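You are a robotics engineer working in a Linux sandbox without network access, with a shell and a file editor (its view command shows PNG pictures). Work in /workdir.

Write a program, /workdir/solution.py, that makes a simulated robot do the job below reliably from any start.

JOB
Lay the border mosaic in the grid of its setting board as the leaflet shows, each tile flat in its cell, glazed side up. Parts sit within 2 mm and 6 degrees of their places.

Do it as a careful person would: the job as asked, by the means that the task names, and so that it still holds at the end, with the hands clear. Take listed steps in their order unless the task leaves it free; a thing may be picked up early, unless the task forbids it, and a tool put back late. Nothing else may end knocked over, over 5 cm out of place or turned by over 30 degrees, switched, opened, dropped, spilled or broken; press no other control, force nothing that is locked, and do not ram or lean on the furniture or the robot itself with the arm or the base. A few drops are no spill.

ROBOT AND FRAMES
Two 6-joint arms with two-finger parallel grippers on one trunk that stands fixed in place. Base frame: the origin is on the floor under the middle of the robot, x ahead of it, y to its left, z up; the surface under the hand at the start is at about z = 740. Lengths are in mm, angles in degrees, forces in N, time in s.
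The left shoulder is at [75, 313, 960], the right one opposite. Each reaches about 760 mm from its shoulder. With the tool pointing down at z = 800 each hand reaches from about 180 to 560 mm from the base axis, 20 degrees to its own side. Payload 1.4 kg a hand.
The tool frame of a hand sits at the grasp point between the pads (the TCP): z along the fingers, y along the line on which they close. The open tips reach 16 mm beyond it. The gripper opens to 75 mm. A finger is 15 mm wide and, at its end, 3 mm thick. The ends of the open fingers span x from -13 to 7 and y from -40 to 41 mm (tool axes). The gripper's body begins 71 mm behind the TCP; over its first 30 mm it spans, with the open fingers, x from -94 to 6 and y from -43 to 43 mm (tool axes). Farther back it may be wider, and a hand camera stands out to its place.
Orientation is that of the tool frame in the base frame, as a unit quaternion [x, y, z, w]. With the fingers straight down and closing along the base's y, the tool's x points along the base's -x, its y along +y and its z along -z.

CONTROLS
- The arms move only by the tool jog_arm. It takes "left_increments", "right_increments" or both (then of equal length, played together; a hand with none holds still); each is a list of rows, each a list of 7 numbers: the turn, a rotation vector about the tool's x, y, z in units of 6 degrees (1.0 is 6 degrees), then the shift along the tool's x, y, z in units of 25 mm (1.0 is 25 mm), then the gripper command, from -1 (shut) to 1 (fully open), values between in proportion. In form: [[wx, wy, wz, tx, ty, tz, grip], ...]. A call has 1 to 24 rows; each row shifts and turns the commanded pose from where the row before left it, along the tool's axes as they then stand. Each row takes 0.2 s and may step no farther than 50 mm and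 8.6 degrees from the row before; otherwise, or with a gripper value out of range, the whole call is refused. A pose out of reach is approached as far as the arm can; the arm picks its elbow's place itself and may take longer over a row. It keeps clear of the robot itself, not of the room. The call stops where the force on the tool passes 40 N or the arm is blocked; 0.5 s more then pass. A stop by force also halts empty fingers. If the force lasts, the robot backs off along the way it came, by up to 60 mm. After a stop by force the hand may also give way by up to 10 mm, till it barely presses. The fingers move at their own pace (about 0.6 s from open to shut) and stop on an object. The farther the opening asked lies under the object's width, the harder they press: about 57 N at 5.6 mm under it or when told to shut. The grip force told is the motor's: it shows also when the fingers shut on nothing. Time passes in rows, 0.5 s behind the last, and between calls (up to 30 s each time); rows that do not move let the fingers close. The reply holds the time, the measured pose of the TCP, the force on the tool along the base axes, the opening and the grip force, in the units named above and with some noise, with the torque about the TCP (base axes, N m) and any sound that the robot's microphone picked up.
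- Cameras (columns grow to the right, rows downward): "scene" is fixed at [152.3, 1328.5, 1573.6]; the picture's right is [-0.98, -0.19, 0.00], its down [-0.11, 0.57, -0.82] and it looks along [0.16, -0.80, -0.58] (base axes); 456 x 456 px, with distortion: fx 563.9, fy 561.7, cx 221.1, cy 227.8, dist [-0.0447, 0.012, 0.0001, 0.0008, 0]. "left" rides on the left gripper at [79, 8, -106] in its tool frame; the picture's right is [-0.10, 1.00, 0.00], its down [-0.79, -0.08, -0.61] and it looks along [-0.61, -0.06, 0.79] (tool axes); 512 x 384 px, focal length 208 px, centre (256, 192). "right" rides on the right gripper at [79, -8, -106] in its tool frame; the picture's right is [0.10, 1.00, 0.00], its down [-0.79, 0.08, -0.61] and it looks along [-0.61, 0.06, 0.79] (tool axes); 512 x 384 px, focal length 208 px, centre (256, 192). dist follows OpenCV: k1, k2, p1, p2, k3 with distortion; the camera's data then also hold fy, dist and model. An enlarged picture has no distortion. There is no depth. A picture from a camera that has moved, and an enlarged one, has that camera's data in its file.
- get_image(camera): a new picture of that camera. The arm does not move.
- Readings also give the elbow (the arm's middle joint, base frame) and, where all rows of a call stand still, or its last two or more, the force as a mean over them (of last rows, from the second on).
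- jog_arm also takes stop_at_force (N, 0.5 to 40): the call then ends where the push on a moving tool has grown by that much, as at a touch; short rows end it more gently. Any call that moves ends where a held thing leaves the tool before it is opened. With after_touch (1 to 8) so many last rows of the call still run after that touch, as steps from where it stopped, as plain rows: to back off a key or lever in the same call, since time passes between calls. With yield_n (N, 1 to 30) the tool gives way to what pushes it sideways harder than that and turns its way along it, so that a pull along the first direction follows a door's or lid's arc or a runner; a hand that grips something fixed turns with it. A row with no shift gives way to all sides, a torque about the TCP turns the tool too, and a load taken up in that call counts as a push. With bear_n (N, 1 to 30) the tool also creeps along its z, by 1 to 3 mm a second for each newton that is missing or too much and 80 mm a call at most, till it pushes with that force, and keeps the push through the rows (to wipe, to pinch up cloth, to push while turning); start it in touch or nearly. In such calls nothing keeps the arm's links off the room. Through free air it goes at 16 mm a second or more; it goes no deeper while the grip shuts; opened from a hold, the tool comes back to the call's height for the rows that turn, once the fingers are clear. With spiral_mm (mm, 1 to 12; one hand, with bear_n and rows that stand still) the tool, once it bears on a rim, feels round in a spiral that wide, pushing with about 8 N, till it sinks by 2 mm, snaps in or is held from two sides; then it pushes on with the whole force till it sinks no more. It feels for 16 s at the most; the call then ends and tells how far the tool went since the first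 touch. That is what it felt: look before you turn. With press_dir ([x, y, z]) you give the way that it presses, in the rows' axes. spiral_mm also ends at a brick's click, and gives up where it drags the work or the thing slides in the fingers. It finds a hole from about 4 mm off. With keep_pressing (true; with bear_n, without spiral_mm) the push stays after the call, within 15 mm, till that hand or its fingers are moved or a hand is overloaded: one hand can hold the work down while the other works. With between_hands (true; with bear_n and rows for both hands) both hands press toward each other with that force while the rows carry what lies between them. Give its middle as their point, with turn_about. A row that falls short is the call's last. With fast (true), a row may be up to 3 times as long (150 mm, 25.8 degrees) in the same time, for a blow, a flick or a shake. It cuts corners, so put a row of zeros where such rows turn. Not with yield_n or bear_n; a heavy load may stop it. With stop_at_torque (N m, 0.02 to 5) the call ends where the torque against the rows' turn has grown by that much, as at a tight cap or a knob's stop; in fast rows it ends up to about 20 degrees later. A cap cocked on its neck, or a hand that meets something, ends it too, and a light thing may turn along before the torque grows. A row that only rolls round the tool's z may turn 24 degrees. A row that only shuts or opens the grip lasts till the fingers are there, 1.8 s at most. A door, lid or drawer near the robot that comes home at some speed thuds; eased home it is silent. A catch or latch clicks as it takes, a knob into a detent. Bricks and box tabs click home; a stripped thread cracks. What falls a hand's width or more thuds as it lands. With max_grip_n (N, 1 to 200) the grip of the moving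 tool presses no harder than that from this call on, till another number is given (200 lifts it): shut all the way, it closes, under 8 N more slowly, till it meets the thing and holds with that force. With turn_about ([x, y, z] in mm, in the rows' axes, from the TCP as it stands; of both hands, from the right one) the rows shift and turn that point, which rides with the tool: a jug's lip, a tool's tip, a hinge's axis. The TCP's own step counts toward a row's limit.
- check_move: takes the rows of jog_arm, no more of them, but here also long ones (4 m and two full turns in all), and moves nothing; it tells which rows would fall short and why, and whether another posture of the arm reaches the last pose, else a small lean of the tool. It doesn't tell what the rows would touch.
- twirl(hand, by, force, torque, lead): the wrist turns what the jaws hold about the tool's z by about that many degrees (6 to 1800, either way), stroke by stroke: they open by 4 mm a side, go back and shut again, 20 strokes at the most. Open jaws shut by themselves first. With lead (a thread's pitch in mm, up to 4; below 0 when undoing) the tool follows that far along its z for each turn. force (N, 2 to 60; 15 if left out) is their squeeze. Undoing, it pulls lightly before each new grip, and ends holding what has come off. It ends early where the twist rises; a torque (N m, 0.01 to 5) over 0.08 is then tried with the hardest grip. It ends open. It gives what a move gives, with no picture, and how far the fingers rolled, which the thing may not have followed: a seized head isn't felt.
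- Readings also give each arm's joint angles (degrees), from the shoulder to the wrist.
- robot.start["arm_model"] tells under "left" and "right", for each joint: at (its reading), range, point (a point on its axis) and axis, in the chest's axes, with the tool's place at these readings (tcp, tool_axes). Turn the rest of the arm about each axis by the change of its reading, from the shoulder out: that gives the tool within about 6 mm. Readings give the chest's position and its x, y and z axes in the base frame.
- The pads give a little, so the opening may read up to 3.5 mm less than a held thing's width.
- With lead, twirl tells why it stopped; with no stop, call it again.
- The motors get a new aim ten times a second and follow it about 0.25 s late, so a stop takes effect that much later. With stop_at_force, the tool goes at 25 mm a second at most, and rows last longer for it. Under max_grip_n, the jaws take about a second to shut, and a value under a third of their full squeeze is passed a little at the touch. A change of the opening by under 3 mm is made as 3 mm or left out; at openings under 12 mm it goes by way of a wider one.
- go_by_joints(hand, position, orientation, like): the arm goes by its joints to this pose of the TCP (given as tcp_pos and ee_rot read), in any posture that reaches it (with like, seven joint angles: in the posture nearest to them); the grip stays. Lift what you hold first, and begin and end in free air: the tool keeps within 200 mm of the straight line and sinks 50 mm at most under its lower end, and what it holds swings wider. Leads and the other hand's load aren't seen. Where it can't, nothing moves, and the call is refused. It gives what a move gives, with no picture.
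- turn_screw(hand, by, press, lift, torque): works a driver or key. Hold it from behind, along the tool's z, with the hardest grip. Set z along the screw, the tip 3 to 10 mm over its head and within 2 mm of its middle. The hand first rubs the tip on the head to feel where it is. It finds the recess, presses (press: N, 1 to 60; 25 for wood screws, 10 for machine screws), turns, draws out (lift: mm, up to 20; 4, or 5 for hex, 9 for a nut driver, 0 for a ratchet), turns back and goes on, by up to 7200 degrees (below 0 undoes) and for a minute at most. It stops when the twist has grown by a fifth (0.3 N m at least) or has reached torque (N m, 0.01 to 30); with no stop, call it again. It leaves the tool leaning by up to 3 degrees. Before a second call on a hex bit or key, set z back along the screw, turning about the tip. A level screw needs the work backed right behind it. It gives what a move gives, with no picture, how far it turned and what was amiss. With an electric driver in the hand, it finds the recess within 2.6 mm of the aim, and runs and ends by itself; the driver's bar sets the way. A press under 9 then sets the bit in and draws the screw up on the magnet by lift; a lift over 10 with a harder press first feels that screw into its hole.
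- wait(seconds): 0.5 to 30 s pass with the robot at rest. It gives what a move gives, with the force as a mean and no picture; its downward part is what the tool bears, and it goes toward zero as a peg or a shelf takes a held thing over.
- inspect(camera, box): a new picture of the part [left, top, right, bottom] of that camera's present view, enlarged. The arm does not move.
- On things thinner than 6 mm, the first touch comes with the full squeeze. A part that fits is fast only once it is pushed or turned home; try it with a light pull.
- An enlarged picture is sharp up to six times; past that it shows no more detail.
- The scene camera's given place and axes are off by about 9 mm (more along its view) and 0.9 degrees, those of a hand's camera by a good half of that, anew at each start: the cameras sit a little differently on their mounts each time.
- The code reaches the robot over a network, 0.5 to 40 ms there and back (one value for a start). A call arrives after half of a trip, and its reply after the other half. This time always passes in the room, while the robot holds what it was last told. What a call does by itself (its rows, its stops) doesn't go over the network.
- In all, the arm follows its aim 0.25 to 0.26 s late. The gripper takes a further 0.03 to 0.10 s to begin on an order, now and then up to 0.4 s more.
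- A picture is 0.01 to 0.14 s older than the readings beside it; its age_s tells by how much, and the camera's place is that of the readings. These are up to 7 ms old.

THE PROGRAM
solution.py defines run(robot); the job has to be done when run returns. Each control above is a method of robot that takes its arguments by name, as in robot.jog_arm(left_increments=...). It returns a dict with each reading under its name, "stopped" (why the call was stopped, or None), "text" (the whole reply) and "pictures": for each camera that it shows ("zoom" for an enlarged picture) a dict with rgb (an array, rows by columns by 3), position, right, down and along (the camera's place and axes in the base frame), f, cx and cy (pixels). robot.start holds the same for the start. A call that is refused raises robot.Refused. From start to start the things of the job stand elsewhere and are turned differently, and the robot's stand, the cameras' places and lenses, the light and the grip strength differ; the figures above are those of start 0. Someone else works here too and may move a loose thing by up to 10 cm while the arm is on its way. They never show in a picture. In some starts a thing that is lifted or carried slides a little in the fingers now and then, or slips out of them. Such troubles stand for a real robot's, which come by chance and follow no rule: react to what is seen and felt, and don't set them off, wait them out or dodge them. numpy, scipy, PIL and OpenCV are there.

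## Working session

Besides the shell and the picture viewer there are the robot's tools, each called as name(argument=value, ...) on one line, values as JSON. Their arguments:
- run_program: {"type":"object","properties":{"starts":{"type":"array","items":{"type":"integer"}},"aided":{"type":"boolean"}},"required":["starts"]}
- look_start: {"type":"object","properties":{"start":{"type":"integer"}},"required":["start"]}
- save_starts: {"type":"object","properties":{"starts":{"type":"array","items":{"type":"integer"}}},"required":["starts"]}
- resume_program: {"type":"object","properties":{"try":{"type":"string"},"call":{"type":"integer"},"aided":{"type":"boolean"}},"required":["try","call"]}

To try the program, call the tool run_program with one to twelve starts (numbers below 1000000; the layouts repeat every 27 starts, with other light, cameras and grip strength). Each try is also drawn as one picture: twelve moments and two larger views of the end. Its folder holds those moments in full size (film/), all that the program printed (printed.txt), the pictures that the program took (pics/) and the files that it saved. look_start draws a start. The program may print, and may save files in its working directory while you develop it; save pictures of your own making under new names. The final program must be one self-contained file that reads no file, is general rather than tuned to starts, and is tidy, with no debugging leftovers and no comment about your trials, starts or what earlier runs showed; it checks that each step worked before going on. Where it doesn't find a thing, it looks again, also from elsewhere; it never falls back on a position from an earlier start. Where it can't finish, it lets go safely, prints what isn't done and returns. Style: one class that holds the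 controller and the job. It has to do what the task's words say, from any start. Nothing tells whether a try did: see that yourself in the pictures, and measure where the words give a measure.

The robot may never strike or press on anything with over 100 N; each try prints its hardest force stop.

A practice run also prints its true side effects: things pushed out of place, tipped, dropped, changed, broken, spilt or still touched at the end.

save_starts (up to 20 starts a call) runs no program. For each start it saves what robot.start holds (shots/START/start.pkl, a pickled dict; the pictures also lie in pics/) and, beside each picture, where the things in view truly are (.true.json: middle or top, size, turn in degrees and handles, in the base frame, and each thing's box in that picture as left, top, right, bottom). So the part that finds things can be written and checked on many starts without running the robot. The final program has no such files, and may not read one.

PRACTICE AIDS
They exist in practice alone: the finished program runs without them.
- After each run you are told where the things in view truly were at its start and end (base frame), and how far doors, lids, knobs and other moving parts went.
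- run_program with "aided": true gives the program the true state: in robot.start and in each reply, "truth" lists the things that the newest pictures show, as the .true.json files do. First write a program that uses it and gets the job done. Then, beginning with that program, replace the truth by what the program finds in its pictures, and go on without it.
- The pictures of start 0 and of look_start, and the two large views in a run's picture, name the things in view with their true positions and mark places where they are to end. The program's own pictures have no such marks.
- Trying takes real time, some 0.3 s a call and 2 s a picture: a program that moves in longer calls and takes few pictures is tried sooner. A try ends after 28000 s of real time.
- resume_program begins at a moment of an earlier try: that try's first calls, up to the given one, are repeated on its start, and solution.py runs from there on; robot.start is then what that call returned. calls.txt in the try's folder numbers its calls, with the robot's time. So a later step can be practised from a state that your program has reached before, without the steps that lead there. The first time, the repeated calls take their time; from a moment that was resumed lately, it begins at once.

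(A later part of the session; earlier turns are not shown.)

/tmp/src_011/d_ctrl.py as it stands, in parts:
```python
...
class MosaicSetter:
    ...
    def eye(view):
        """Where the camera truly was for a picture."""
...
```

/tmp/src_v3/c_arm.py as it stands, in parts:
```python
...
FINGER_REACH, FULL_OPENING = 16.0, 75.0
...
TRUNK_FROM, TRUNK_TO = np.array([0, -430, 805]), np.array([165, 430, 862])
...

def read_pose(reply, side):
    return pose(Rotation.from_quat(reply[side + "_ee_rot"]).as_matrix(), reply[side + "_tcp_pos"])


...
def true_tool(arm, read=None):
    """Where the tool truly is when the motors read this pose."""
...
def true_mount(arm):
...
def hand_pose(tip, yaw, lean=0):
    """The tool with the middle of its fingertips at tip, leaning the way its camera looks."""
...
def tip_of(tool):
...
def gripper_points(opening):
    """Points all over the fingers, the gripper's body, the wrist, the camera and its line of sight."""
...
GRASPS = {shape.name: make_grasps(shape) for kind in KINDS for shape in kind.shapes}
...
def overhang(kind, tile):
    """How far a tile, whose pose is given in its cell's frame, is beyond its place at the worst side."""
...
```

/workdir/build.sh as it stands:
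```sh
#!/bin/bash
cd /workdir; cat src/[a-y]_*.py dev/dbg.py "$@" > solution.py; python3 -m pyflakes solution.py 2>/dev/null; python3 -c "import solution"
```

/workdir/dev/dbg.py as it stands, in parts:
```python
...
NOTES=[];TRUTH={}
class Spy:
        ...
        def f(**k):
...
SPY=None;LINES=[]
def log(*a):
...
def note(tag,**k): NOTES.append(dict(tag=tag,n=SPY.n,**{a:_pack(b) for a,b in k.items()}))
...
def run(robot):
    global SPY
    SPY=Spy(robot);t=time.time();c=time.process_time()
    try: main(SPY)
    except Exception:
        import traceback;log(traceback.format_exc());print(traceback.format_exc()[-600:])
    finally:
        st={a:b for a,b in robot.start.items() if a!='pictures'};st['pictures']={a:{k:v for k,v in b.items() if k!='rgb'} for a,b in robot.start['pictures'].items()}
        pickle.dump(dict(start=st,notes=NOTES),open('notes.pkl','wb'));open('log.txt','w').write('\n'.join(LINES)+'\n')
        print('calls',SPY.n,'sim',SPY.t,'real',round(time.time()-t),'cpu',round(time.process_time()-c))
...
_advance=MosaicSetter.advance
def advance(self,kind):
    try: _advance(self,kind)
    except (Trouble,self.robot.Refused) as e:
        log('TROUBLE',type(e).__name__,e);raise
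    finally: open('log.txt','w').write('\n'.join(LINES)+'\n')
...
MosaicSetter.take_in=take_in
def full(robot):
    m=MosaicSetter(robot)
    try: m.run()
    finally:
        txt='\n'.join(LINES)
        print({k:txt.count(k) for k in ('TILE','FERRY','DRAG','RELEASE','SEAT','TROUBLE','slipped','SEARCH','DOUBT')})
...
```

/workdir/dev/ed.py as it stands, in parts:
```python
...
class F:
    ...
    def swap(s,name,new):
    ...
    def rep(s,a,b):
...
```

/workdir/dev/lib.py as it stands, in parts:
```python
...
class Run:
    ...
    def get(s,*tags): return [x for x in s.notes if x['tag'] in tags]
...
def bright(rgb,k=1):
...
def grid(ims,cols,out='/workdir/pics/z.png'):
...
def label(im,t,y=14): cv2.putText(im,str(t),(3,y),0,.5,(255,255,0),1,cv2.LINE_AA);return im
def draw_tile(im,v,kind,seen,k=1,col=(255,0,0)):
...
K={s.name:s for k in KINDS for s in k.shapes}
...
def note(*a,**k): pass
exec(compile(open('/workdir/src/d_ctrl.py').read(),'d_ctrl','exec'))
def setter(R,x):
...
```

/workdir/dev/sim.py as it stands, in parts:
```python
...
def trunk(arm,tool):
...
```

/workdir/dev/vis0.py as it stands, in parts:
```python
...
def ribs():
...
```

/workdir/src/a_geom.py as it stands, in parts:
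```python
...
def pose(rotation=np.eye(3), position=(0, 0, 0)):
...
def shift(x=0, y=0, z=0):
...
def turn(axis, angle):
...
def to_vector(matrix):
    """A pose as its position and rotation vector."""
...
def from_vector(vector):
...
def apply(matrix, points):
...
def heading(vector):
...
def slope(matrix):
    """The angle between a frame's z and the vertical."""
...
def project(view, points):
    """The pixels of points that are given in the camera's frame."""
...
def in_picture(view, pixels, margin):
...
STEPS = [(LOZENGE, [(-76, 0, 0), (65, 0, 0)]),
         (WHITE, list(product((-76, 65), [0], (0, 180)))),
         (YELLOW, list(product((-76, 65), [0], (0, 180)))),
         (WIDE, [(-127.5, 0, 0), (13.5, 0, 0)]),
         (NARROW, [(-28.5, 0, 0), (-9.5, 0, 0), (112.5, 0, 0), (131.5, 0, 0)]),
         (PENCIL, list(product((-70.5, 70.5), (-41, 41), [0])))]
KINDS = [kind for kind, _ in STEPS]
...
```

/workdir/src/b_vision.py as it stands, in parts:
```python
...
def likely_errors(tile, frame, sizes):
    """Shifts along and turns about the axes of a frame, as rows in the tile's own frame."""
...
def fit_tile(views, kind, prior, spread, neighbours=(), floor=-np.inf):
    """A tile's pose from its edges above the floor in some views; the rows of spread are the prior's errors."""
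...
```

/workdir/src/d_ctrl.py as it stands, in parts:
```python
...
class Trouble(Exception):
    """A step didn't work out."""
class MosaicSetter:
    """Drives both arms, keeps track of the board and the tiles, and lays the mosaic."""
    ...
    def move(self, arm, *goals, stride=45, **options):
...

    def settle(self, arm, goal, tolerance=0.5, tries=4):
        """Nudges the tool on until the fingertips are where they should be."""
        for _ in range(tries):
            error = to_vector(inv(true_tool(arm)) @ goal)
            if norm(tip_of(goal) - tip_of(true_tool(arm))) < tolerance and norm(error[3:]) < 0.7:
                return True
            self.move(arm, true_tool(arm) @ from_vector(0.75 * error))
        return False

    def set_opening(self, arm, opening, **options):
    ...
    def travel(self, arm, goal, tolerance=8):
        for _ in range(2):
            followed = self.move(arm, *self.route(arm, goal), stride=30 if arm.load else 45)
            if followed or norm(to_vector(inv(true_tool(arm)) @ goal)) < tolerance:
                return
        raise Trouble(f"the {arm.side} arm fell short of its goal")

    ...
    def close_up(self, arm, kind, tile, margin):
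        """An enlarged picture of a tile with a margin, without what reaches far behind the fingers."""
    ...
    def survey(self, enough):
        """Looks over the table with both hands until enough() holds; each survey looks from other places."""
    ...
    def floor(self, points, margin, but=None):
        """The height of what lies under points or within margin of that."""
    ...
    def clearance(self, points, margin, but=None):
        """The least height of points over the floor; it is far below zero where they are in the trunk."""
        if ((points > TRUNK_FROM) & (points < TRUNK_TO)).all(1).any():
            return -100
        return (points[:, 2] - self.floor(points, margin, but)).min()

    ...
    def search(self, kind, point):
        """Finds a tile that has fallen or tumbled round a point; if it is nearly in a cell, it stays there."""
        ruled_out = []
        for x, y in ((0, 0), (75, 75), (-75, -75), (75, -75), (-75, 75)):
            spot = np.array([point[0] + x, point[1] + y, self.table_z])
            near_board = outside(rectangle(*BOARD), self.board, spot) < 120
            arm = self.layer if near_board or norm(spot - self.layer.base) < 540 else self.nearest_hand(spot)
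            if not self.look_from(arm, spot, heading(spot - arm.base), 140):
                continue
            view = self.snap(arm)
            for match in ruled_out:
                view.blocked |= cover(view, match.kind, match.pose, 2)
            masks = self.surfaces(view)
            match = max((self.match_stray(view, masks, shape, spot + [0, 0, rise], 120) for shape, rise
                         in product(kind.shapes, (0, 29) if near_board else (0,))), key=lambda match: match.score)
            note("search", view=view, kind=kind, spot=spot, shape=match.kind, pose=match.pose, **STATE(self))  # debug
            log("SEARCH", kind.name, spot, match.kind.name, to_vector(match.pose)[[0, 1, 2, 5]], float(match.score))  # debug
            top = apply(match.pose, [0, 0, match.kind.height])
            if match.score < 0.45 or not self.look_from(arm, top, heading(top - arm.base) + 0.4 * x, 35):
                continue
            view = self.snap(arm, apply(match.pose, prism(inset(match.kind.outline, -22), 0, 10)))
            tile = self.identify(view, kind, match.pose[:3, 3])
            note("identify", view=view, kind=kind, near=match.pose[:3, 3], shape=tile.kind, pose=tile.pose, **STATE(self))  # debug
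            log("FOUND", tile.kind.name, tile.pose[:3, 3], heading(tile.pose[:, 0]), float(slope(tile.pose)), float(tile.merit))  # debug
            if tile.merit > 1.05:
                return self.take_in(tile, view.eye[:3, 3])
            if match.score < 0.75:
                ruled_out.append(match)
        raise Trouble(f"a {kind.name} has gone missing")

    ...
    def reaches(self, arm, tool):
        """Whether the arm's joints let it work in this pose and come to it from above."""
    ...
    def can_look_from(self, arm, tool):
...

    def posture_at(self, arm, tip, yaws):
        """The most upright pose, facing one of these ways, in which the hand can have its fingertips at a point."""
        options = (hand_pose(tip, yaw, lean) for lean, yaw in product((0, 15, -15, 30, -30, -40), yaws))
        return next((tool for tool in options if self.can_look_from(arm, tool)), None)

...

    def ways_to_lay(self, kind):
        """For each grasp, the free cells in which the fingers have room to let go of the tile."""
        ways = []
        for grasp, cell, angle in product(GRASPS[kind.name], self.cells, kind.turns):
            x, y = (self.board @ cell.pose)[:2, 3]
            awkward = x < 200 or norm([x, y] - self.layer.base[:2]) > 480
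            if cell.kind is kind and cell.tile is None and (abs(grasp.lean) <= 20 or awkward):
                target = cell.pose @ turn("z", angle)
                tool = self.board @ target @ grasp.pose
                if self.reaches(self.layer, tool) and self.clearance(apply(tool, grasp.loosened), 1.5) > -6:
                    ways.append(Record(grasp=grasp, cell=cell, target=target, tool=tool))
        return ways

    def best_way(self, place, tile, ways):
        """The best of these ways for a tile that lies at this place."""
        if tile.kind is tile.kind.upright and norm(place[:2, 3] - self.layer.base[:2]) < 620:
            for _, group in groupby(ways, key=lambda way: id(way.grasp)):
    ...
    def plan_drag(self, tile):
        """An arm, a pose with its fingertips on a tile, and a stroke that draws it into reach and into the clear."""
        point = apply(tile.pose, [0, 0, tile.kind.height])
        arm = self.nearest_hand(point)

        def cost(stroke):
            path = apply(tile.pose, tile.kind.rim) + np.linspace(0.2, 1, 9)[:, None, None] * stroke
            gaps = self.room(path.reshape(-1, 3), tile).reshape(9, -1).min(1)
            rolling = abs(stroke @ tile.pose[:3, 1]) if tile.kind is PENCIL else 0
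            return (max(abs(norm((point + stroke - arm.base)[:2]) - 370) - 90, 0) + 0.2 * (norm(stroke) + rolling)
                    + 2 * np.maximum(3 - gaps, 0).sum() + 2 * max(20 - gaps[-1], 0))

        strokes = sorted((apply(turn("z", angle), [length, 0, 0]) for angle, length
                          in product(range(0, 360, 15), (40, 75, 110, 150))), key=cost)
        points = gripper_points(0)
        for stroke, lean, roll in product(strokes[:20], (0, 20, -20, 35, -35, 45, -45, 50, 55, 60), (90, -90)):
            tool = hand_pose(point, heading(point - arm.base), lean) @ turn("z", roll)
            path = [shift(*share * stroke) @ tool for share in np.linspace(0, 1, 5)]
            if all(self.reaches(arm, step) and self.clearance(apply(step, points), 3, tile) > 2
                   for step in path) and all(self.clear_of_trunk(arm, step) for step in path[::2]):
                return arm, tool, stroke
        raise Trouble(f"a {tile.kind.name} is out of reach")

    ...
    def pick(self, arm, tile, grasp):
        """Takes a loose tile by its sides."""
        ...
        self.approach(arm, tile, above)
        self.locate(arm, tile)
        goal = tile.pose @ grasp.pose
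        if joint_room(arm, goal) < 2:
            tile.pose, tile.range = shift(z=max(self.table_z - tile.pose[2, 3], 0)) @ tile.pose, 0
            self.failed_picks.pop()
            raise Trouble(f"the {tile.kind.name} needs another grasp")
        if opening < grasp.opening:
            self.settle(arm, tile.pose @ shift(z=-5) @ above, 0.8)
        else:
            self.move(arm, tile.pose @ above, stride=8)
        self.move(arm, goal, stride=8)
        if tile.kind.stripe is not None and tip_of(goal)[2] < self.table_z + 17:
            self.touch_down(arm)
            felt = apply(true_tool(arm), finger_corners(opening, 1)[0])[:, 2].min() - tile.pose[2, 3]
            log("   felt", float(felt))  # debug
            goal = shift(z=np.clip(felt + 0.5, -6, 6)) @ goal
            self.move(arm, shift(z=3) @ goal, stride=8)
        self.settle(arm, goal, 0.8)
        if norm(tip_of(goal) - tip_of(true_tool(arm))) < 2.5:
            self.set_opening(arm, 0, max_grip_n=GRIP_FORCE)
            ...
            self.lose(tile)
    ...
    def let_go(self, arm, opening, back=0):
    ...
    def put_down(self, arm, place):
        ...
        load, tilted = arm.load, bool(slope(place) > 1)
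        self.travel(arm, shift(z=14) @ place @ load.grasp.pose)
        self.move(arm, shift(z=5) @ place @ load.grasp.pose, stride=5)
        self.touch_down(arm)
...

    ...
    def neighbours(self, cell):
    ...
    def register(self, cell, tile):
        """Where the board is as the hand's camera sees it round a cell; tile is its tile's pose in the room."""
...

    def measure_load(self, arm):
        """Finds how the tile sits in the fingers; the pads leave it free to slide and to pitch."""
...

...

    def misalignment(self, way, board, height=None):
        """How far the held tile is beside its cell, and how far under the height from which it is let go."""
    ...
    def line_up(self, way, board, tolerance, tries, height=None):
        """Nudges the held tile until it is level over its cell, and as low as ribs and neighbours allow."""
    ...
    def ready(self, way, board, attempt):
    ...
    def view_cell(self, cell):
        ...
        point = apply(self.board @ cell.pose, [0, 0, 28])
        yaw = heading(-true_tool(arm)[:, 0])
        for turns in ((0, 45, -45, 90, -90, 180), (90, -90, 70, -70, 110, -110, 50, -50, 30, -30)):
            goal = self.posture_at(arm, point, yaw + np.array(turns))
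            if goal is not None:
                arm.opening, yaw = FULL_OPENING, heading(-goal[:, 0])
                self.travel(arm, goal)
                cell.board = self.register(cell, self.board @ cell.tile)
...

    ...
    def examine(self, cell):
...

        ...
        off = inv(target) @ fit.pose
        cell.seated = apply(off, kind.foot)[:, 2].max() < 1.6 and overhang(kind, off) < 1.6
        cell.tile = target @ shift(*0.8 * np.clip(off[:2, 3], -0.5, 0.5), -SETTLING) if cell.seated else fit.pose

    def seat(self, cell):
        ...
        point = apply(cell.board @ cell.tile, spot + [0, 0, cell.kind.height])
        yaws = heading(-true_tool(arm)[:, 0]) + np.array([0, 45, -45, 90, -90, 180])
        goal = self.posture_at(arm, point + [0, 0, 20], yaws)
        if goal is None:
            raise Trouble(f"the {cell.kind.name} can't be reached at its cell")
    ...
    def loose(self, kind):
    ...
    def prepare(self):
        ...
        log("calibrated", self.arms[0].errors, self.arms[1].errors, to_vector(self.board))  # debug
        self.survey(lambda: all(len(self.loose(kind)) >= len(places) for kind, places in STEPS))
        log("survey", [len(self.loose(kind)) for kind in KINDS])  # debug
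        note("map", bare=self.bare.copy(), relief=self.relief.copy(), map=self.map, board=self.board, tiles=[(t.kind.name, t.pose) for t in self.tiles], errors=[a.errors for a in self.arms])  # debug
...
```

```bash
cd /workdir && cp -r src /tmp/src_v4 && cat > /tmp/e.py <<'EOF'
exec(open('dev/ed.py').read())
with F('src/c_arm.py') as f:
    f.rep('''def read_pose(reply, side):''','''def in_trunk(points):
    return ((points > TRUNK_FROM) & (points < TRUNK_TO)).all(-1)


def read_pose(reply, side):''')
with F('src/d_ctrl.py') as f:
    f.rep('''        if ((points > TRUNK_FROM) & (points < TRUNK_TO)).all(1).any():
            return -100
        return (points[:, 2] - self.floor(points, margin, but)).min()''','''        return -100 if in_trunk(points).any() else (points[:, 2] - self.floor(points, margin, but)).min()''')
    f.rep('''        points = gripper_points(0)
        for stroke, lean, roll in product(strokes[:20], (0, 20, -20, 35, -35, 45, -45, 50, 55, 60), (90, -90)):
            tool = hand_pose(point, heading(point - arm.base), lean) @ turn("z", roll)
''','''        points, leans = gripper_points(0), (0, 20, -20, 35, -35, 45, -45, 50, 55, 60, 65)
        for stroke, lean, facing, roll in product(strokes[:20], leans, (1, 0.5, 0), (90, -90)):
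            tool = hand_pose(point, facing * heading(point - arm.base), lean) @ turn("z", roll)
''')
    f.rep('''        cell.seated = apply(off, kind.foot)[:, 2].max() < 1.6 and overhang(kind, off) < 1.6
''','''        cell.seated = apply(off, kind.foot)[:, 2].max() < (1.6 if cell.rubs else 0.6) and overhang(kind, off) < 2.2
''')
    f.swap('measure_load','''
    def measure_load(self, arm, neighbours=()):
        """How the tile sits in the fingers, and whether it has slid; the pads leave it free to slide and to pitch."""
        def fit_within(prior, slide):
            spread = likely_errors(prior, np.eye(4), [slide, 0.4, slide, 1.0, 2 * slide, 0.8])
            return fit_tile([view], load.kind, prior, spread, neighbours)

        load = arm.load
        view = self.close_up(arm, load.kind, true_tool(arm) @ load.pose, 6)
        view.eye = true_mount(arm)
        fit, slid = fit_within(load.gripped, 0.8), False
        for slide in (2, 5):
            wider = fit_within(fit.pose if slid else load.gripped, slide) if fit.score < 0.55 else fit
            if wider.score > fit.score + 0.06:
                fit, slid = wider, True
        note("load", view=view, kind=load.kind, prior=load.pose, spread=None, fit=fit.pose, score=fit.score)  # debug
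        log("   load", to_vector(fit.pose @ inv(load.pose) @ shift(*load.pose[:3, 3]))[:3] - load.pose[:3, 3], to_vector(fit.pose @ inv(load.pose))[3:], fit.score, "SLID" * slid)  # debug
        return fit, slid
''')
    f.swap('lay','''
    def lower(self, way, recheck):
        """Brings the held tile into line just over its cell; on a recheck it must not have slid on the way."""
        arm, load, cell = self.layer, self.layer.load, way.cell
        board = self.register(cell, true_tool(arm) @ load.pose)
        self.line_up(way, board, 0.9, 3, 16)
        for attempt in range(10):
            self.line_up(way, board, 0.4, 6)
            board = self.register(cell, true_tool(arm) @ load.pose)
            if recheck and (self.ready(way, board, attempt) or attempt % 3 == 2):
                laid = [(kind, inv(true_tool(arm)) @ board @ place) for kind, place in self.neighbours(cell)]
                fit, slid = self.measure_load(arm, laid)
                if slid or fit.score < 0.35:
                    return False
                load.pose = fit.pose
            if self.ready(way, board, attempt):
                log("   RELEASE", attempt, to_vector(self.misalignment(way, board).tile))  # debug
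                return True
        return False

    def lay(self, tile, way):
        """Takes a tile to its cell and lets it go just over the ribs."""
        arm, cell = self.layer, way.cell
        self.pick(arm, tile, way.grasp)
        for recheck in (True, False):
            self.travel(arm, self.board @ way.target @ shift(z=20) @ inv(arm.load.pose))
            fit, slid = self.measure_load(arm)
            if fit.score < 0.35 or slope(way.grasp.pose @ fit.pose) > 12:
                raise Trouble(f"the {cell.kind.name} sits askew in the fingers")
            arm.load.pose, arm.load.gripped = fit.pose, fit.pose if slid else arm.load.gripped
            if self.lower(way, recheck):
                cell.tile = way.target
                return self.let_go(arm, way.grasp.width + 6)
        raise Trouble(f"the {cell.kind.name} couldn't be lined up with its cell")
''')
    f.swap('ways_to_lay','''
    def ways_to_lay(self, kind):
        """For each grasp, the free cells in which the fingers have room to let go of the tile.

        The hand leans little more than it has to, save near the trunk.
        """
        ways = []
        for grasp, cell, angle in product(GRASPS[kind.name], self.cells, kind.turns):
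            if cell.kind is kind and cell.tile is None:
                target = cell.pose @ turn("z", angle)
                tool = self.board @ target @ grasp.pose
                if self.reaches(self.layer, tool) and self.clearance(apply(tool, grasp.loosened), 1.5) > -6:
                    ways.append(Record(grasp=grasp, cell=cell, target=target, tool=tool, lean=abs(grasp.lean)))
        return [way for way in ways if way.lean <= 20 or (self.board @ way.target)[0, 3] < 200
                or way.lean <= min(other.lean for other in ways if other.cell is way.cell) + 10]
''')
    f.swap('posture_at','''
    def posture_at(self, cell, tip, turns):
        """The most upright pose, turned in one of these ways, that has the fingertips at tip and a cell in sight."""
        def hidden(tool):
            return in_trunk(np.linspace(corners, apply(tool, arm.mount[:3, 3]), 20)).any(0).sum()

        arm, corners = self.layer, apply(self.board @ cell.pose, cell.kind.foot)
        options = [hand_pose(tip, heading(-true_tool(arm)[:, 0]) + angle, lean)
                   for lean, angle in product((0, 15, -15, 30, -30, -40), turns)]
        return next((tool for tool in sorted(options, key=hidden) if self.can_look_from(arm, tool)), None)
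''')
    f.rep('''        yaw = heading(-true_tool(arm)[:, 0])
        for turns in ((0, 45, -45, 90, -90, 180), (90, -90, 70, -70, 110, -110, 50, -50, 30, -30)):
            goal = self.posture_at(arm, point, yaw + np.array(turns))
            if goal is not None:
                arm.opening, yaw = FULL_OPENING, heading(-goal[:, 0])
''','''        for turns in ((0, 45, -45, 90, -90, 180), (90, -90, 70, -70, 110, -110, 50, -50, 30, -30)):
            goal = self.posture_at(cell, point, turns)
            if goal is not None:
                arm.opening = FULL_OPENING
''')
    f.rep('''        yaws = heading(-true_tool(arm)[:, 0]) + np.array([0, 45, -45, 90, -90, 180])
        goal = self.posture_at(arm, point + [0, 0, 20], yaws)
''','''        goal = self.posture_at(cell, point + [0, 0, 20], (0, 45, -45, 90, -90, 180))
''')
    f.rep('if match.score < 0.45 or not self.look_from','if match.score < 0.38 or not self.look_from')
    f.rep('''        self.travel(arm, shift(z=14) @ place @ load.grasp.pose)
        self.move(arm, shift(z=5) @ place @ load.grasp.pose, stride=5)''','''        self.travel(arm, shift(z=18) @ place @ load.grasp.pose)
        self.move(arm, shift(z=9) @ place @ load.grasp.pose, stride=5)''')
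    f.rep('def settle(self, arm, goal, tolerance=0.5, tries=4):','def settle(self, arm, goal):')
    f.rep('''        for _ in range(tries):
            error = to_vector(inv(true_tool(arm)) @ goal)
            if norm(tip_of(goal) - tip_of(true_tool(arm))) < tolerance and norm(error[3:]) < 0.7:
                return True
            self.move(arm, true_tool(arm) @ from_vector(0.75 * error))
        return False
''','''        for attempt in range(7):
            error = to_vector(inv(true_tool(arm)) @ goal)
            miss = norm(tip_of(goal) - tip_of(true_tool(arm)))
            if miss < 0.8 and norm(error[3:]) < 0.7 or miss < 2 and attempt > 3:
                return
            self.move(arm, true_tool(arm) @ from_vector(0.75 * error))
''')
    f.rep('self.settle(arm, tile.pose @ shift(z=-5) @ above, 0.8)','self.settle(arm, tile.pose @ shift(z=-5) @ above)')
    f.rep('self.settle(arm, goal, 0.8)','self.settle(arm, goal)')
EOF
python3 /tmp/e.py && grep -n "settle" src/*.py && ./build.sh dev/full.py && (OMP_NUM_THREADS=1 python3 dev/sim.py 4,9,7,12 'range(1,3)' > /tmp/simA.txt 2>&1 &) ; OMP_NUM_THREADS=1 timeout 550 python3 dev/sim.py all 'range(0,1)'; cat /tmp/simA.txt
```

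```text
src/d_ctrl.py:61:    def settle(self, arm, goal):
src/d_ctrl.py:652:            self.settle(arm, tile.pose @ shift(z=-5) @ above)
src/d_ctrl.py:662:        self.settle(arm, goal)
012_start0 0 ok  F 3 D 1 lean>0 8 lean>20 0 cpu 13
016_start1 0 ok  F 9 D 1 lean>0 3 lean>20 0 cpu 15
016_start2 0 ok  F 5 D 0 lean>0 4 lean>20 0 cpu 25
016_start3 0 ok  F 6 D 3 lean>0 5 lean>20 0 cpu 14
015_start4 0 ok  F 8 D 2 lean>0 4 lean>20 0 cpu 14
016_start5 0 ok  F 5 D 1 lean>0 5 lean>20 0 cpu 35
017_start6 0 ok  F 5 D 1 lean>0 4 lean>20 0 cpu 13
017_start7 0 ok  F 7 D 0 lean>0 2 lean>20 0 cpu 13
017_start8 0 ok  F 5 D 2 lean>0 5 lean>20 0 cpu 15
011_start9 0 ok  F 6 D 1 lean>0 6 lean>20 0 cpu 18
022_start10 0 ok  F 7 D 0 lean>0 4 lean>20 0 cpu 12
017_start11 0 ok  F 6 D 1 lean>0 4 lean>20 0 cpu 38
023_start12 0 ok  F 12 D 4 lean>0 3 lean>20 0 cpu 20
017_start13 0 ok  F 8 D 2 lean>0 1 lean>20 0 cpu 19
015_start4 1 ok  F 8 D 5 lean>0 2 lean>20 0 cpu 15
011_start9 1 ok  F 5 D 2 lean>0 6 lean>20 0 cpu 14
017_start7 1 ok  F 6 D 0 lean>0 4 lean>20 0 cpu 13
023_start12 1 ok  F 9 D 5 lean>0 4 lean>20 0 cpu 18
015_start4 2 ok  F 8 D 1 lean>0 5 lean>20 0 cpu 14
011_start9 2 ok  F 7 D 0 lean>0 5 lean>20 0 cpu 19
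017_start7 2 ok  F 7 D 3 lean>0 5 lean>20 0 cpu 15
023_start12 2 ok  F 9 D 6 lean>0 6 lean>20 0 cpu 17
```

```bash
cd /workdir && cat dev/lib.py dev/t30.py; ls runs | tail -20; grep -v "line up\|ribs \|rub to\|load\|check_move\|touch\|hypo\|match\|locate" runs/023_start4/log.txt | cut -c1-170 | head -20
```

```text
import glob,pickle,json,time,sys
for f in sorted(glob.glob('/workdir/src/[a-c]_*.py')): exec(compile(open(f).read(),f,'exec'))
np.set_printoptions(precision=2,suppress=True,linewidth=200)
def mkview(c): return Record(rgb=c['rgb'].astype(np.float32),f=c['f'],centre=np.array([c['cx'],c['cy']]),read=camera_pose(c))
from PIL import Image
class Run:
    def __init__(s,name):
        s.dir=glob.glob(f'/workdir/runs/{name}')[0];d=pickle.load(open(s.dir+'/notes.pkl','rb'));s.start=d['start'];s.notes=d['notes']
        fs=sorted([f for f in glob.glob(s.dir+'/pics/*.png') if not f.split('/')[-1].startswith('000')],key=lambda f:int(f.split('/')[-1].split('_')[0]))
        s.file=dict(zip([x['n'] for x in s.notes if x['tag']=='call' and x['name'] in('get_image','inspect')],fs))
        s.arms={k:make_arm(s.start,k) for k in('left','right')}
    def get(s,*tags): return [x for x in s.notes if x['tag'] in tags]
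    def view(s,x):
        d=x['view'] if 'view' in x else x
        v=Record(**d,rgb=np.array(Image.open(s.file[d['n']]).convert('RGB')).astype(np.float32),arm=s.arms[d['side']]);v.arm.errors=v.errors;v.blocked=gripper_mask(v,.5 if v.f>210 else 2);return v
def bright(rgb,k=1):
    im=(255*(np.clip(rgb,0,255)/255)**.7).astype(np.uint8)
    return im if k==1 else cv2.resize(im,None,fx=k,fy=k,interpolation=cv2.INTER_CUBIC if k>1 else cv2.INTER_AREA)
def grid(ims,cols,out='/workdir/pics/z.png'):
    h=max(i.shape[0] for i in ims);w=max(i.shape[1] for i in ims);W=np.zeros((h*((len(ims)+cols-1)//cols),w*cols,3),np.uint8)
    for k,i in enumerate(ims): W[k//cols*h:k//cols*h+i.shape[0],k%cols*w:k%cols*w+i.shape[1]]=i
    Image.fromarray(W).save(out)
def label(im,t,y=14): cv2.putText(im,str(t),(3,y),0,.5,(255,255,0),1,cv2.LINE_AA);return im
def draw_tile(im,v,kind,seen,k=1,col=(255,0,0)):
    P,D,H=tile_edges(kind,v,seen)
    for p,d,h in zip(P,D,H):
        a,b=(project(v,apply(seen,[p-d*h*.5,p+d*h*.5]))*k-.5)*16
        cv2.line(im,tuple(int(x) for x in a),tuple(int(x) for x in b),col,1,cv2.LINE_AA,4)
    return im
PAL=dict(table=(0,110,0),board=(120,100,100),rib=(255,100,0),white=(255,255,255),yellow=(255,255,0),blue=(0,80,255),grey=(0,255,255),black=(0,0,0))
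def paint(m):
    im=np.full(m['table'].shape+(3,),(255,0,255),np.uint8)
    for k in m: im[m[k]]=PAL.get(k,(150,75,0))
    return im
K={s.name:s for k in KINDS for s in k.shapes}
_view=Run.view
def _v(s,x):
    d=x['view'] if 'view' in x else x
    if len(d['errors'])==12: d['errors']=np.r_[d['errors'],0,0]
    v=_view(s,x);v.blocked=v.blocked|silhouette(v,TRUNK_POINTS);return v
Run.view=_v
def log(*a): pass
def note(*a,**k): pass
exec(compile(open('/workdir/src/d_ctrl.py').read(),'d_ctrl','exec'))
def setter(R,x):
    m=MosaicSetter(Record(start=R.start));m.arms=[R.arms['left'],R.arms['right']];m.hands=m.arms[:];m.layer=m.arms[0]
    m.board,m.map,m.relief=x['board'],x['map'],x['relief'].astype(float)
    for c,t in zip(m.cells,x['cells']): c.tile=t
    m.tiles=[Record(kind=K[k],pose=p,range=300) for k,p in x['tiles']]
    for a,c in zip(m.arms,x['colours']): a.table_colour=c
    return m
exec(open('/workdir/dev/lib.py').read())
def from_map(R):
    x=R.get('map')[0]
    m=setter(R,dict(board=x['board'],map=x['map'],relief=x['relief'],cells=[None]*20,tiles=x['tiles'],colours=[None,None]))
    for a,e in zip(m.arms,x['errors']): a.errors=e if len(e)==14 else np.r_[e,0,0]
    m.bare=x['bare'];m.clear_of_trunk=lambda arm,tool:(lambda x,y,z:x>230 or abs(y)>500)(*apply(tool,arm.wrist))
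    m.layer=m.nearest_hand(m.board[:3,3]);return m
def draw(m,extra=[]):
    X,Y=np.meshgrid(np.arange(900,0,-1.5),np.arange(900,-700,-1.5),indexing='ij');P=np.c_[X.ravel(),Y.ravel(),np.full(X.size,m.table_z)]
    c=m.map_cells(P);im=np.zeros(X.shape+(3,),np.uint8);im[...,1]=m.bare[c].reshape(X.shape)*110;im[...,0]=np.clip(m.relief[c].reshape(X.shape),0,200)
    px=lambda p:np.int32(np.c_[(900-p[:,1])/1.5,(900-p[:,0])/1.5])
    cv2.polylines(im,[px(apply(m.board,at_height(rectangle(*BOARD),0)))],True,(255,128,0),1)
    for t in m.tiles: cv2.fillConvexPoly(im,px(apply(t.pose,t.kind.foot)),PAL[t.kind.colour])
    for k,p,col in extra: cv2.polylines(im,[px(apply(p,k.foot))],True,col,1)
    for a in m.arms:
        for r in(430,490,560): cv2.circle(im,tuple(int(v) for v in px(a.base[None])[0]),int(r/1.5),(120,120,255),1)
    return im
if __name__=='__main__':
    R=Run(sys.argv[1]);m=from_map(R)
    t=min(m.tiles,key=lambda t:norm(t.pose[:2,3]-[250,-340]))
    pl=list(m.free_places(t));print(len(pl),{tuple(p[:2,3].round()) for p in pl})
    print(m.plan_ferry(t,m.ways_to_lay(t.kind)))
    grid([draw(m,[(t.kind,p,(255,255,255)) for p in pl[::12]])],1)
016_start3
016_start5
017_start10
017_start11
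017_start13
017_start6
017_start7
017_start8
018_start10
019_start10
019_start4
020_start0
020_start10
021_start0
021_start10
022_start0
022_start10
023_start0
023_start12
023_start4
  51   58.9 calibrated [ -0.93   1.     0.18   0.19  -0.94  -5.08  -0.17  -1.94 -10.08  -0.45   0.06   0.39  -0.11  -1.17] [ 0.67  1.1  -0.63  2.31 -3.66  2.25 -1.82  2.0
  90  107.7 survey [2, 4, 3, 2, 4, 4]
  93  112.1 TILE lozenge [349.73 448.74 742.57  77.61] (3.5, 0, 36)
 101  118.9    gripped 35.10 of 36.02 [ 0.21  0.15  0.42 -0.08 -0.13  0.29]
 147  152.3    RELEASE 5 [ 0.49 -0.06  5.22  0.37 -0.22 -0.11]
 159  162.9 LAID lozenge [-0.4   0.08 -0.94  0.29  0.38 -0.23] [-1.09 -0.78 -0.79 -1.1 ] 0.55
 164  171.9 TILE lozenge [ 529.12 -118.36  742.57  116.41] None
 164  171.9 DRAG right 0.00 [-38.64 -10.35   0.  ]
 177  194.3 TILE lozenge [ 477.56 -127.39  742.57  111.56] None
 177  194.3 DRAG right 0.00 [-38.64  10.35   0.  ]
 191  217.2 TILE lozenge [ 431.54 -116.68  742.57  111.56] None
 191  217.2 DRAG right 0.00 [40.  0.  0.]
 205  239.8 TILE lozenge [ 471.27 -113.12  742.57  111.56] None
 205  239.8 DRAG right 0.00 [-38.64 -10.35   0.  ]
 218  261.5 TILE lozenge [ 422.76 -124.4   742.57  111.56] None
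 218  261.5 DRAG right 0.00 [40.  0.  0.]
 231  282.7 DRAG right 0.00 [-40.   0.   0.]
 244  303.6 DRAG right 0.00 [40.  0.  0.]
 257  323.9 DRAG right 0.00 [-40.   0.   0.]
 271  349.4 DRAG right 0.00 [40.  0.  0.]
```

```bash
cd /workdir && cat > dev/t33.py <<'EOF'
exec(open('/workdir/dev/lib.py').read())
R=Run(sys.argv[1]);P=np.array([float(a) for a in sys.argv[2:4]]+[750]);ims=[]
for x in R.get('observe'):
    if x['n']>int(sys.argv[4]): break
    v=R.view(x);px=project(v,apply(inv(v.eye),P))
    if in_picture(v,px,0):
        im=bright(v.rgb);im[v.blocked>0]=im[v.blocked>0]//2+np.uint8([60,0,60]);cv2.circle(im,tuple(int(a) for a in px),25,(255,0,0),1)
        for k,p,s,c in x['found']: draw_tile(im,v,K[k],inv(v.eye)@p,col=(0,255,255))
        ims.append(label(im,(x['n'],v.eye[:3,3].round())))
grid(ims,2)
EOF
python3 dev/t33.py 023_start4 208 397 92
```

```text
(no output)
```

View /workdir/pics/z.png

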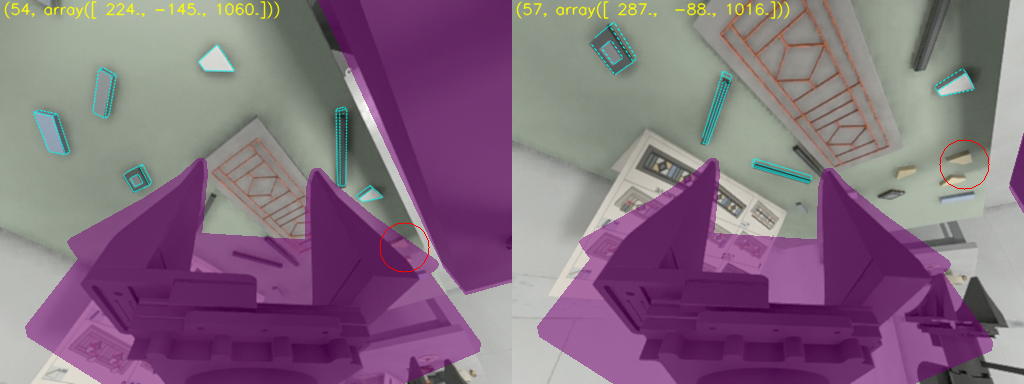

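```bash
cd /workdir && cat > /tmp/e.py <<'EOF'
exec(open('dev/ed.py').read())
with F('src/d_ctrl.py') as f:
    f.rep('''        self.survey(lambda: all(len(self.loose(kind)) >= len(places) for kind, places in STEPS))
''','''        for _ in range(2):
            self.survey(lambda: all(len(self.loose(kind)) >= len(places) for kind, places in STEPS))
''')
with F('dev/dbg.py') as f:
    f.rep('''def advance(self,kind):
    try: _advance(self,kind)''','''import io,zlib
_IDS={id(s):('shape',s.name) for k in KINDS for s in k.shapes};_IDS.update({id(g):('grasp',n,i) for n,G in GRASPS.items() for i,g in enumerate(G)})
class _P(pickle.Pickler):
    def persistent_id(s,o): return _IDS.get(id(o))
class _U(pickle.Unpickler):
    def persistent_load(s,p): return next(x for k in KINDS for x in k.shapes if x.name==p[1]) if p[0]=='shape' else GRASPS[p[1]][p[2]]
STATES={}
def dump(m):
    b=io.BytesIO();_P(b).dump({k:v for k,v in m.__dict__.items() if k not in('robot','board_views')});STATES[SPY.n]=zlib.compress(b.getvalue())
def restore(robot,run,n):
    d=pickle.load(open(f'/workdir/runs/{run}/notes.pkl','rb'));st=d['start']
    for p in st['pictures'].values(): p['rgb']=np.zeros((384,512,3),np.uint8)
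    robot.start=st;robot.n=n;m=MosaicSetter(robot);m.__dict__.update(_U(io.BytesIO(zlib.decompress(d['states'][n]))).load());m.prepare=lambda:None;return m
def advance(self,kind):
    if 'prepare' in self.__dict__: del self.prepare
    dump(self);log('-- advance',kind.name)
    try: _advance(self,kind)''')
    f.rep("st={a:b for a,b in robot.start.items() if a!='pictures'};st['pictures']={a:{k:v for k,v in b.items() if k!='rgb'} for a,b in robot.start['pictures'].items()}","st={a:b for a,b in SPY.start.items() if a!='pictures'};st['pictures']={a:{k:v for k,v in b.items() if k!='rgb'} for a,b in SPY.start['pictures'].items()}")
    f.rep("dict(start=st,notes=NOTES)","dict(start=st,notes=NOTES,states=STATES)")
    f.rep("def full(robot):\n    m=MosaicSetter(robot)\n","def full(robot,m=None):\n    m=m or MosaicSetter(robot)\n")
EOF
python3 /tmp/e.py && ./build.sh dev/full.py && cat dev/full.py
```

```text
def main(robot): full(robot)
```

run_program(starts=[4,12], aided=true)

```text
start 4: the program ran to its end; ended at 1629 s after 2176 calls; force stops 0; side effects: none; picture: runs/024_start4/film.png
truly, at the start (base frame, mm): wide bar tile middle [556.0, -240.0, 745.0], turned 125.0 degrees; lozenge tile middle [534.0, -109.0, 745.0], turned -65.0 degrees; narrow bar tile middle [572.0, 396.0, 745.0], turned 166.0 degrees; narrow bar tile middle [606.0, -353.0, 745.0], turned 13.0 degrees; corner tile middle [293.0, -145.0, 745.0], turned 86.0 degrees; corner tile middle [260.0, -331.0, 745.0], turned 96.0 degrees; corner tile middle [304.0, 371.0, 745.0], turned -112.0 degrees; corner tile middle [230.0, 463.0, 745.0], turned -129.0 degrees; pencil tile middle [514.0, 222.0, 747.0], turned -63.0 degrees; pencil tile middle [221.0, 76.0,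 747.0], turned 67.0 degrees; wide bar tile middle [225.0, 559.0, 745.0], turned -99.0 degrees; lozenge tile middle [349.0, 452.0, 745.0], turned 77.0 degrees; narrow bar tile middle [440.0, -219.0, 745.0], turned 108.0 degrees; narrow bar tile middle [401.0, -332.0, 745.0], turned 22.0 degrees; corner tile middle [431.0, 397.0, 745.0], turned 73.0 degrees; corner tile middle [217.0, 195.0, 745.0], turned 105.0 degrees
truly, at the end (base frame, mm): wide bar tile middle [358.0, 86.0, 767.0], turned 90.0 degrees; lozenge tile middle [358.0, 35.0, 767.0], turned 89.0 degrees; narrow bar tile middle [358.0, -31.0, 767.0], turned -90.0 degrees; narrow bar tile middle [358.0, -13.0, 767.0], turned 90.0 degrees; corner tile middle [341.0, 157.0, 767.0], turned 90.0 degrees; corner tile middle [375.0, 54.0, 767.0], turned -89.0 degrees; corner tile middle [341.0, 196.0, 767.0], turned 90.0 degrees; corner tile middle [375.0, 157.0, 767.0], turned -90.0 degrees; pencil tile middle [317.0, 170.0, 769.0], turned -90.0 degrees; pencil tile middle [399.0, 171.0, 769.0], turned -90.0 degrees; wide bar tile middle [358.0, 227.0, 767.0], turned 90.0 degrees; lozenge tile middle [358.0, 176.0, 767.0], turned -90.0 degrees; narrow bar tile middle [358.0, 109.0, 767.0], turned 90.0 degrees; narrow bar tile middle [358.0, 128.0, 767.0], turned 90.0 degrees; corner tile middle [375.0, 196.0, 767.0], turned -90.0 degrees; corner tile middle [341.0, 16.0, 767.0], turned 90.0 degrees
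The mosaic is laid: every tile was seen to be down in its cell.
{'TILE': 29, 'FERRY': 7, 'DRAG': 1, 'RELEASE': 20, 'SEAT': 6, 'TROUBLE': 3, 'slipped': 1, 'SEARCH': 6, 'DOUBT': 0}
calls 2176 sim 1629.3 real 2383 cpu 149

start 12: the program ran to its end; ended at 4185 s after 3464 calls; force stops 2, the hardest at 42 N; side effects: none; picture: runs/024_start12/film.png
truly, at the start (base frame, mm): wide bar tile middle [350.0, 182.0, 745.0], turned 6.0 degrees; lozenge tile middle [686.0, -117.0, 745.0], turned -9.0 degrees; narrow bar tile middle [551.0, 556.0, 745.0], turned 169.0 degrees; narrow bar tile middle [421.0, -192.0, 745.0], turned -165.0 degrees; corner tile middle [358.0, -182.0, 745.0], turned 48.0 degrees; corner tile middle [462.0, -328.0, 745.0], turned 64.0 degrees; corner tile middle [470.0, 361.0, 745.0], turned -130.0 degrees; corner tile middle [694.0, 380.0, 745.0], turned 6.0 degrees; pencil tile middle [569.0, -99.0, 747.0], turned -93.0 degrees; pencil tile middle [576.0, 85.0, 747.0], turned -73.0 degrees; wide bar tile middle [530.0, 460.0, 745.0], turned -2.0 degrees; lozenge tile middle [729.0, 463.0, 745.0], turned 101.0 degrees; narrow bar tile middle [509.0, -100.0, 745.0], turned -56.0 degrees; narrow bar tile middle [487.0, -221.0, 745.0], turned -138.0 degrees; corner tile middle [368.0, 562.0, 745.0], turned 24.0 degrees; corner tile middle [348.0, 397.0, 745.0], turned -148.0 degrees
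truly, at the end (base frame, mm): wide bar tile middle [457.0, 277.0, 767.0], turned -90.0 degrees; lozenge tile middle [458.0, 226.0, 767.0], turned 90.0 degrees; narrow bar tile middle [457.0, 40.0, 770.0], turned 90.0 degrees; narrow bar tile middle [457.0, 178.0, 767.0], turned 90.0 degrees; corner tile middle [476.0, 103.0, 769.0], turned -92.0 degrees; corner tile middle [441.0, 66.0, 767.0], turned 90.0 degrees; corner tile middle [440.0, 245.0, 767.0], turned 90.0 degrees; corner tile middle [441.0, 104.0, 767.0], turned 90.0 degrees; pencil tile middle [498.0, 221.0, 768.0], turned 90.0 degrees; pencil tile middle [416.0, 220.0, 769.0], turned 90.0 degrees; wide bar tile middle [458.0, 137.0, 767.0], turned -90.0 degrees; lozenge tile middle [458.0, 85.0, 767.0], turned -90.0 degrees; narrow bar tile middle [457.0, 160.0, 767.0], turned 90.0 degrees; corner tile middle [474.0, 246.0, 767.0], turned -90.0 degrees; corner tile middle [440.0, 206.0, 767.0], turned 90.0 degrees; corner tile middle [474.0, 206.0, 767.0], turned -90.0 degrees
Not done, as not every pencil could be laid. Still to be laid: pencil.
{'TILE': 48, 'FERRY': 14, 'DRAG': 13, 'RELEASE': 20, 'SEAT': 12, 'TROUBLE': 54, 'slipped': 0, 'SEARCH': 136, 'DOUBT': 0}
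calls 3464 sim 4185.4 real 5323 cpu 667
```

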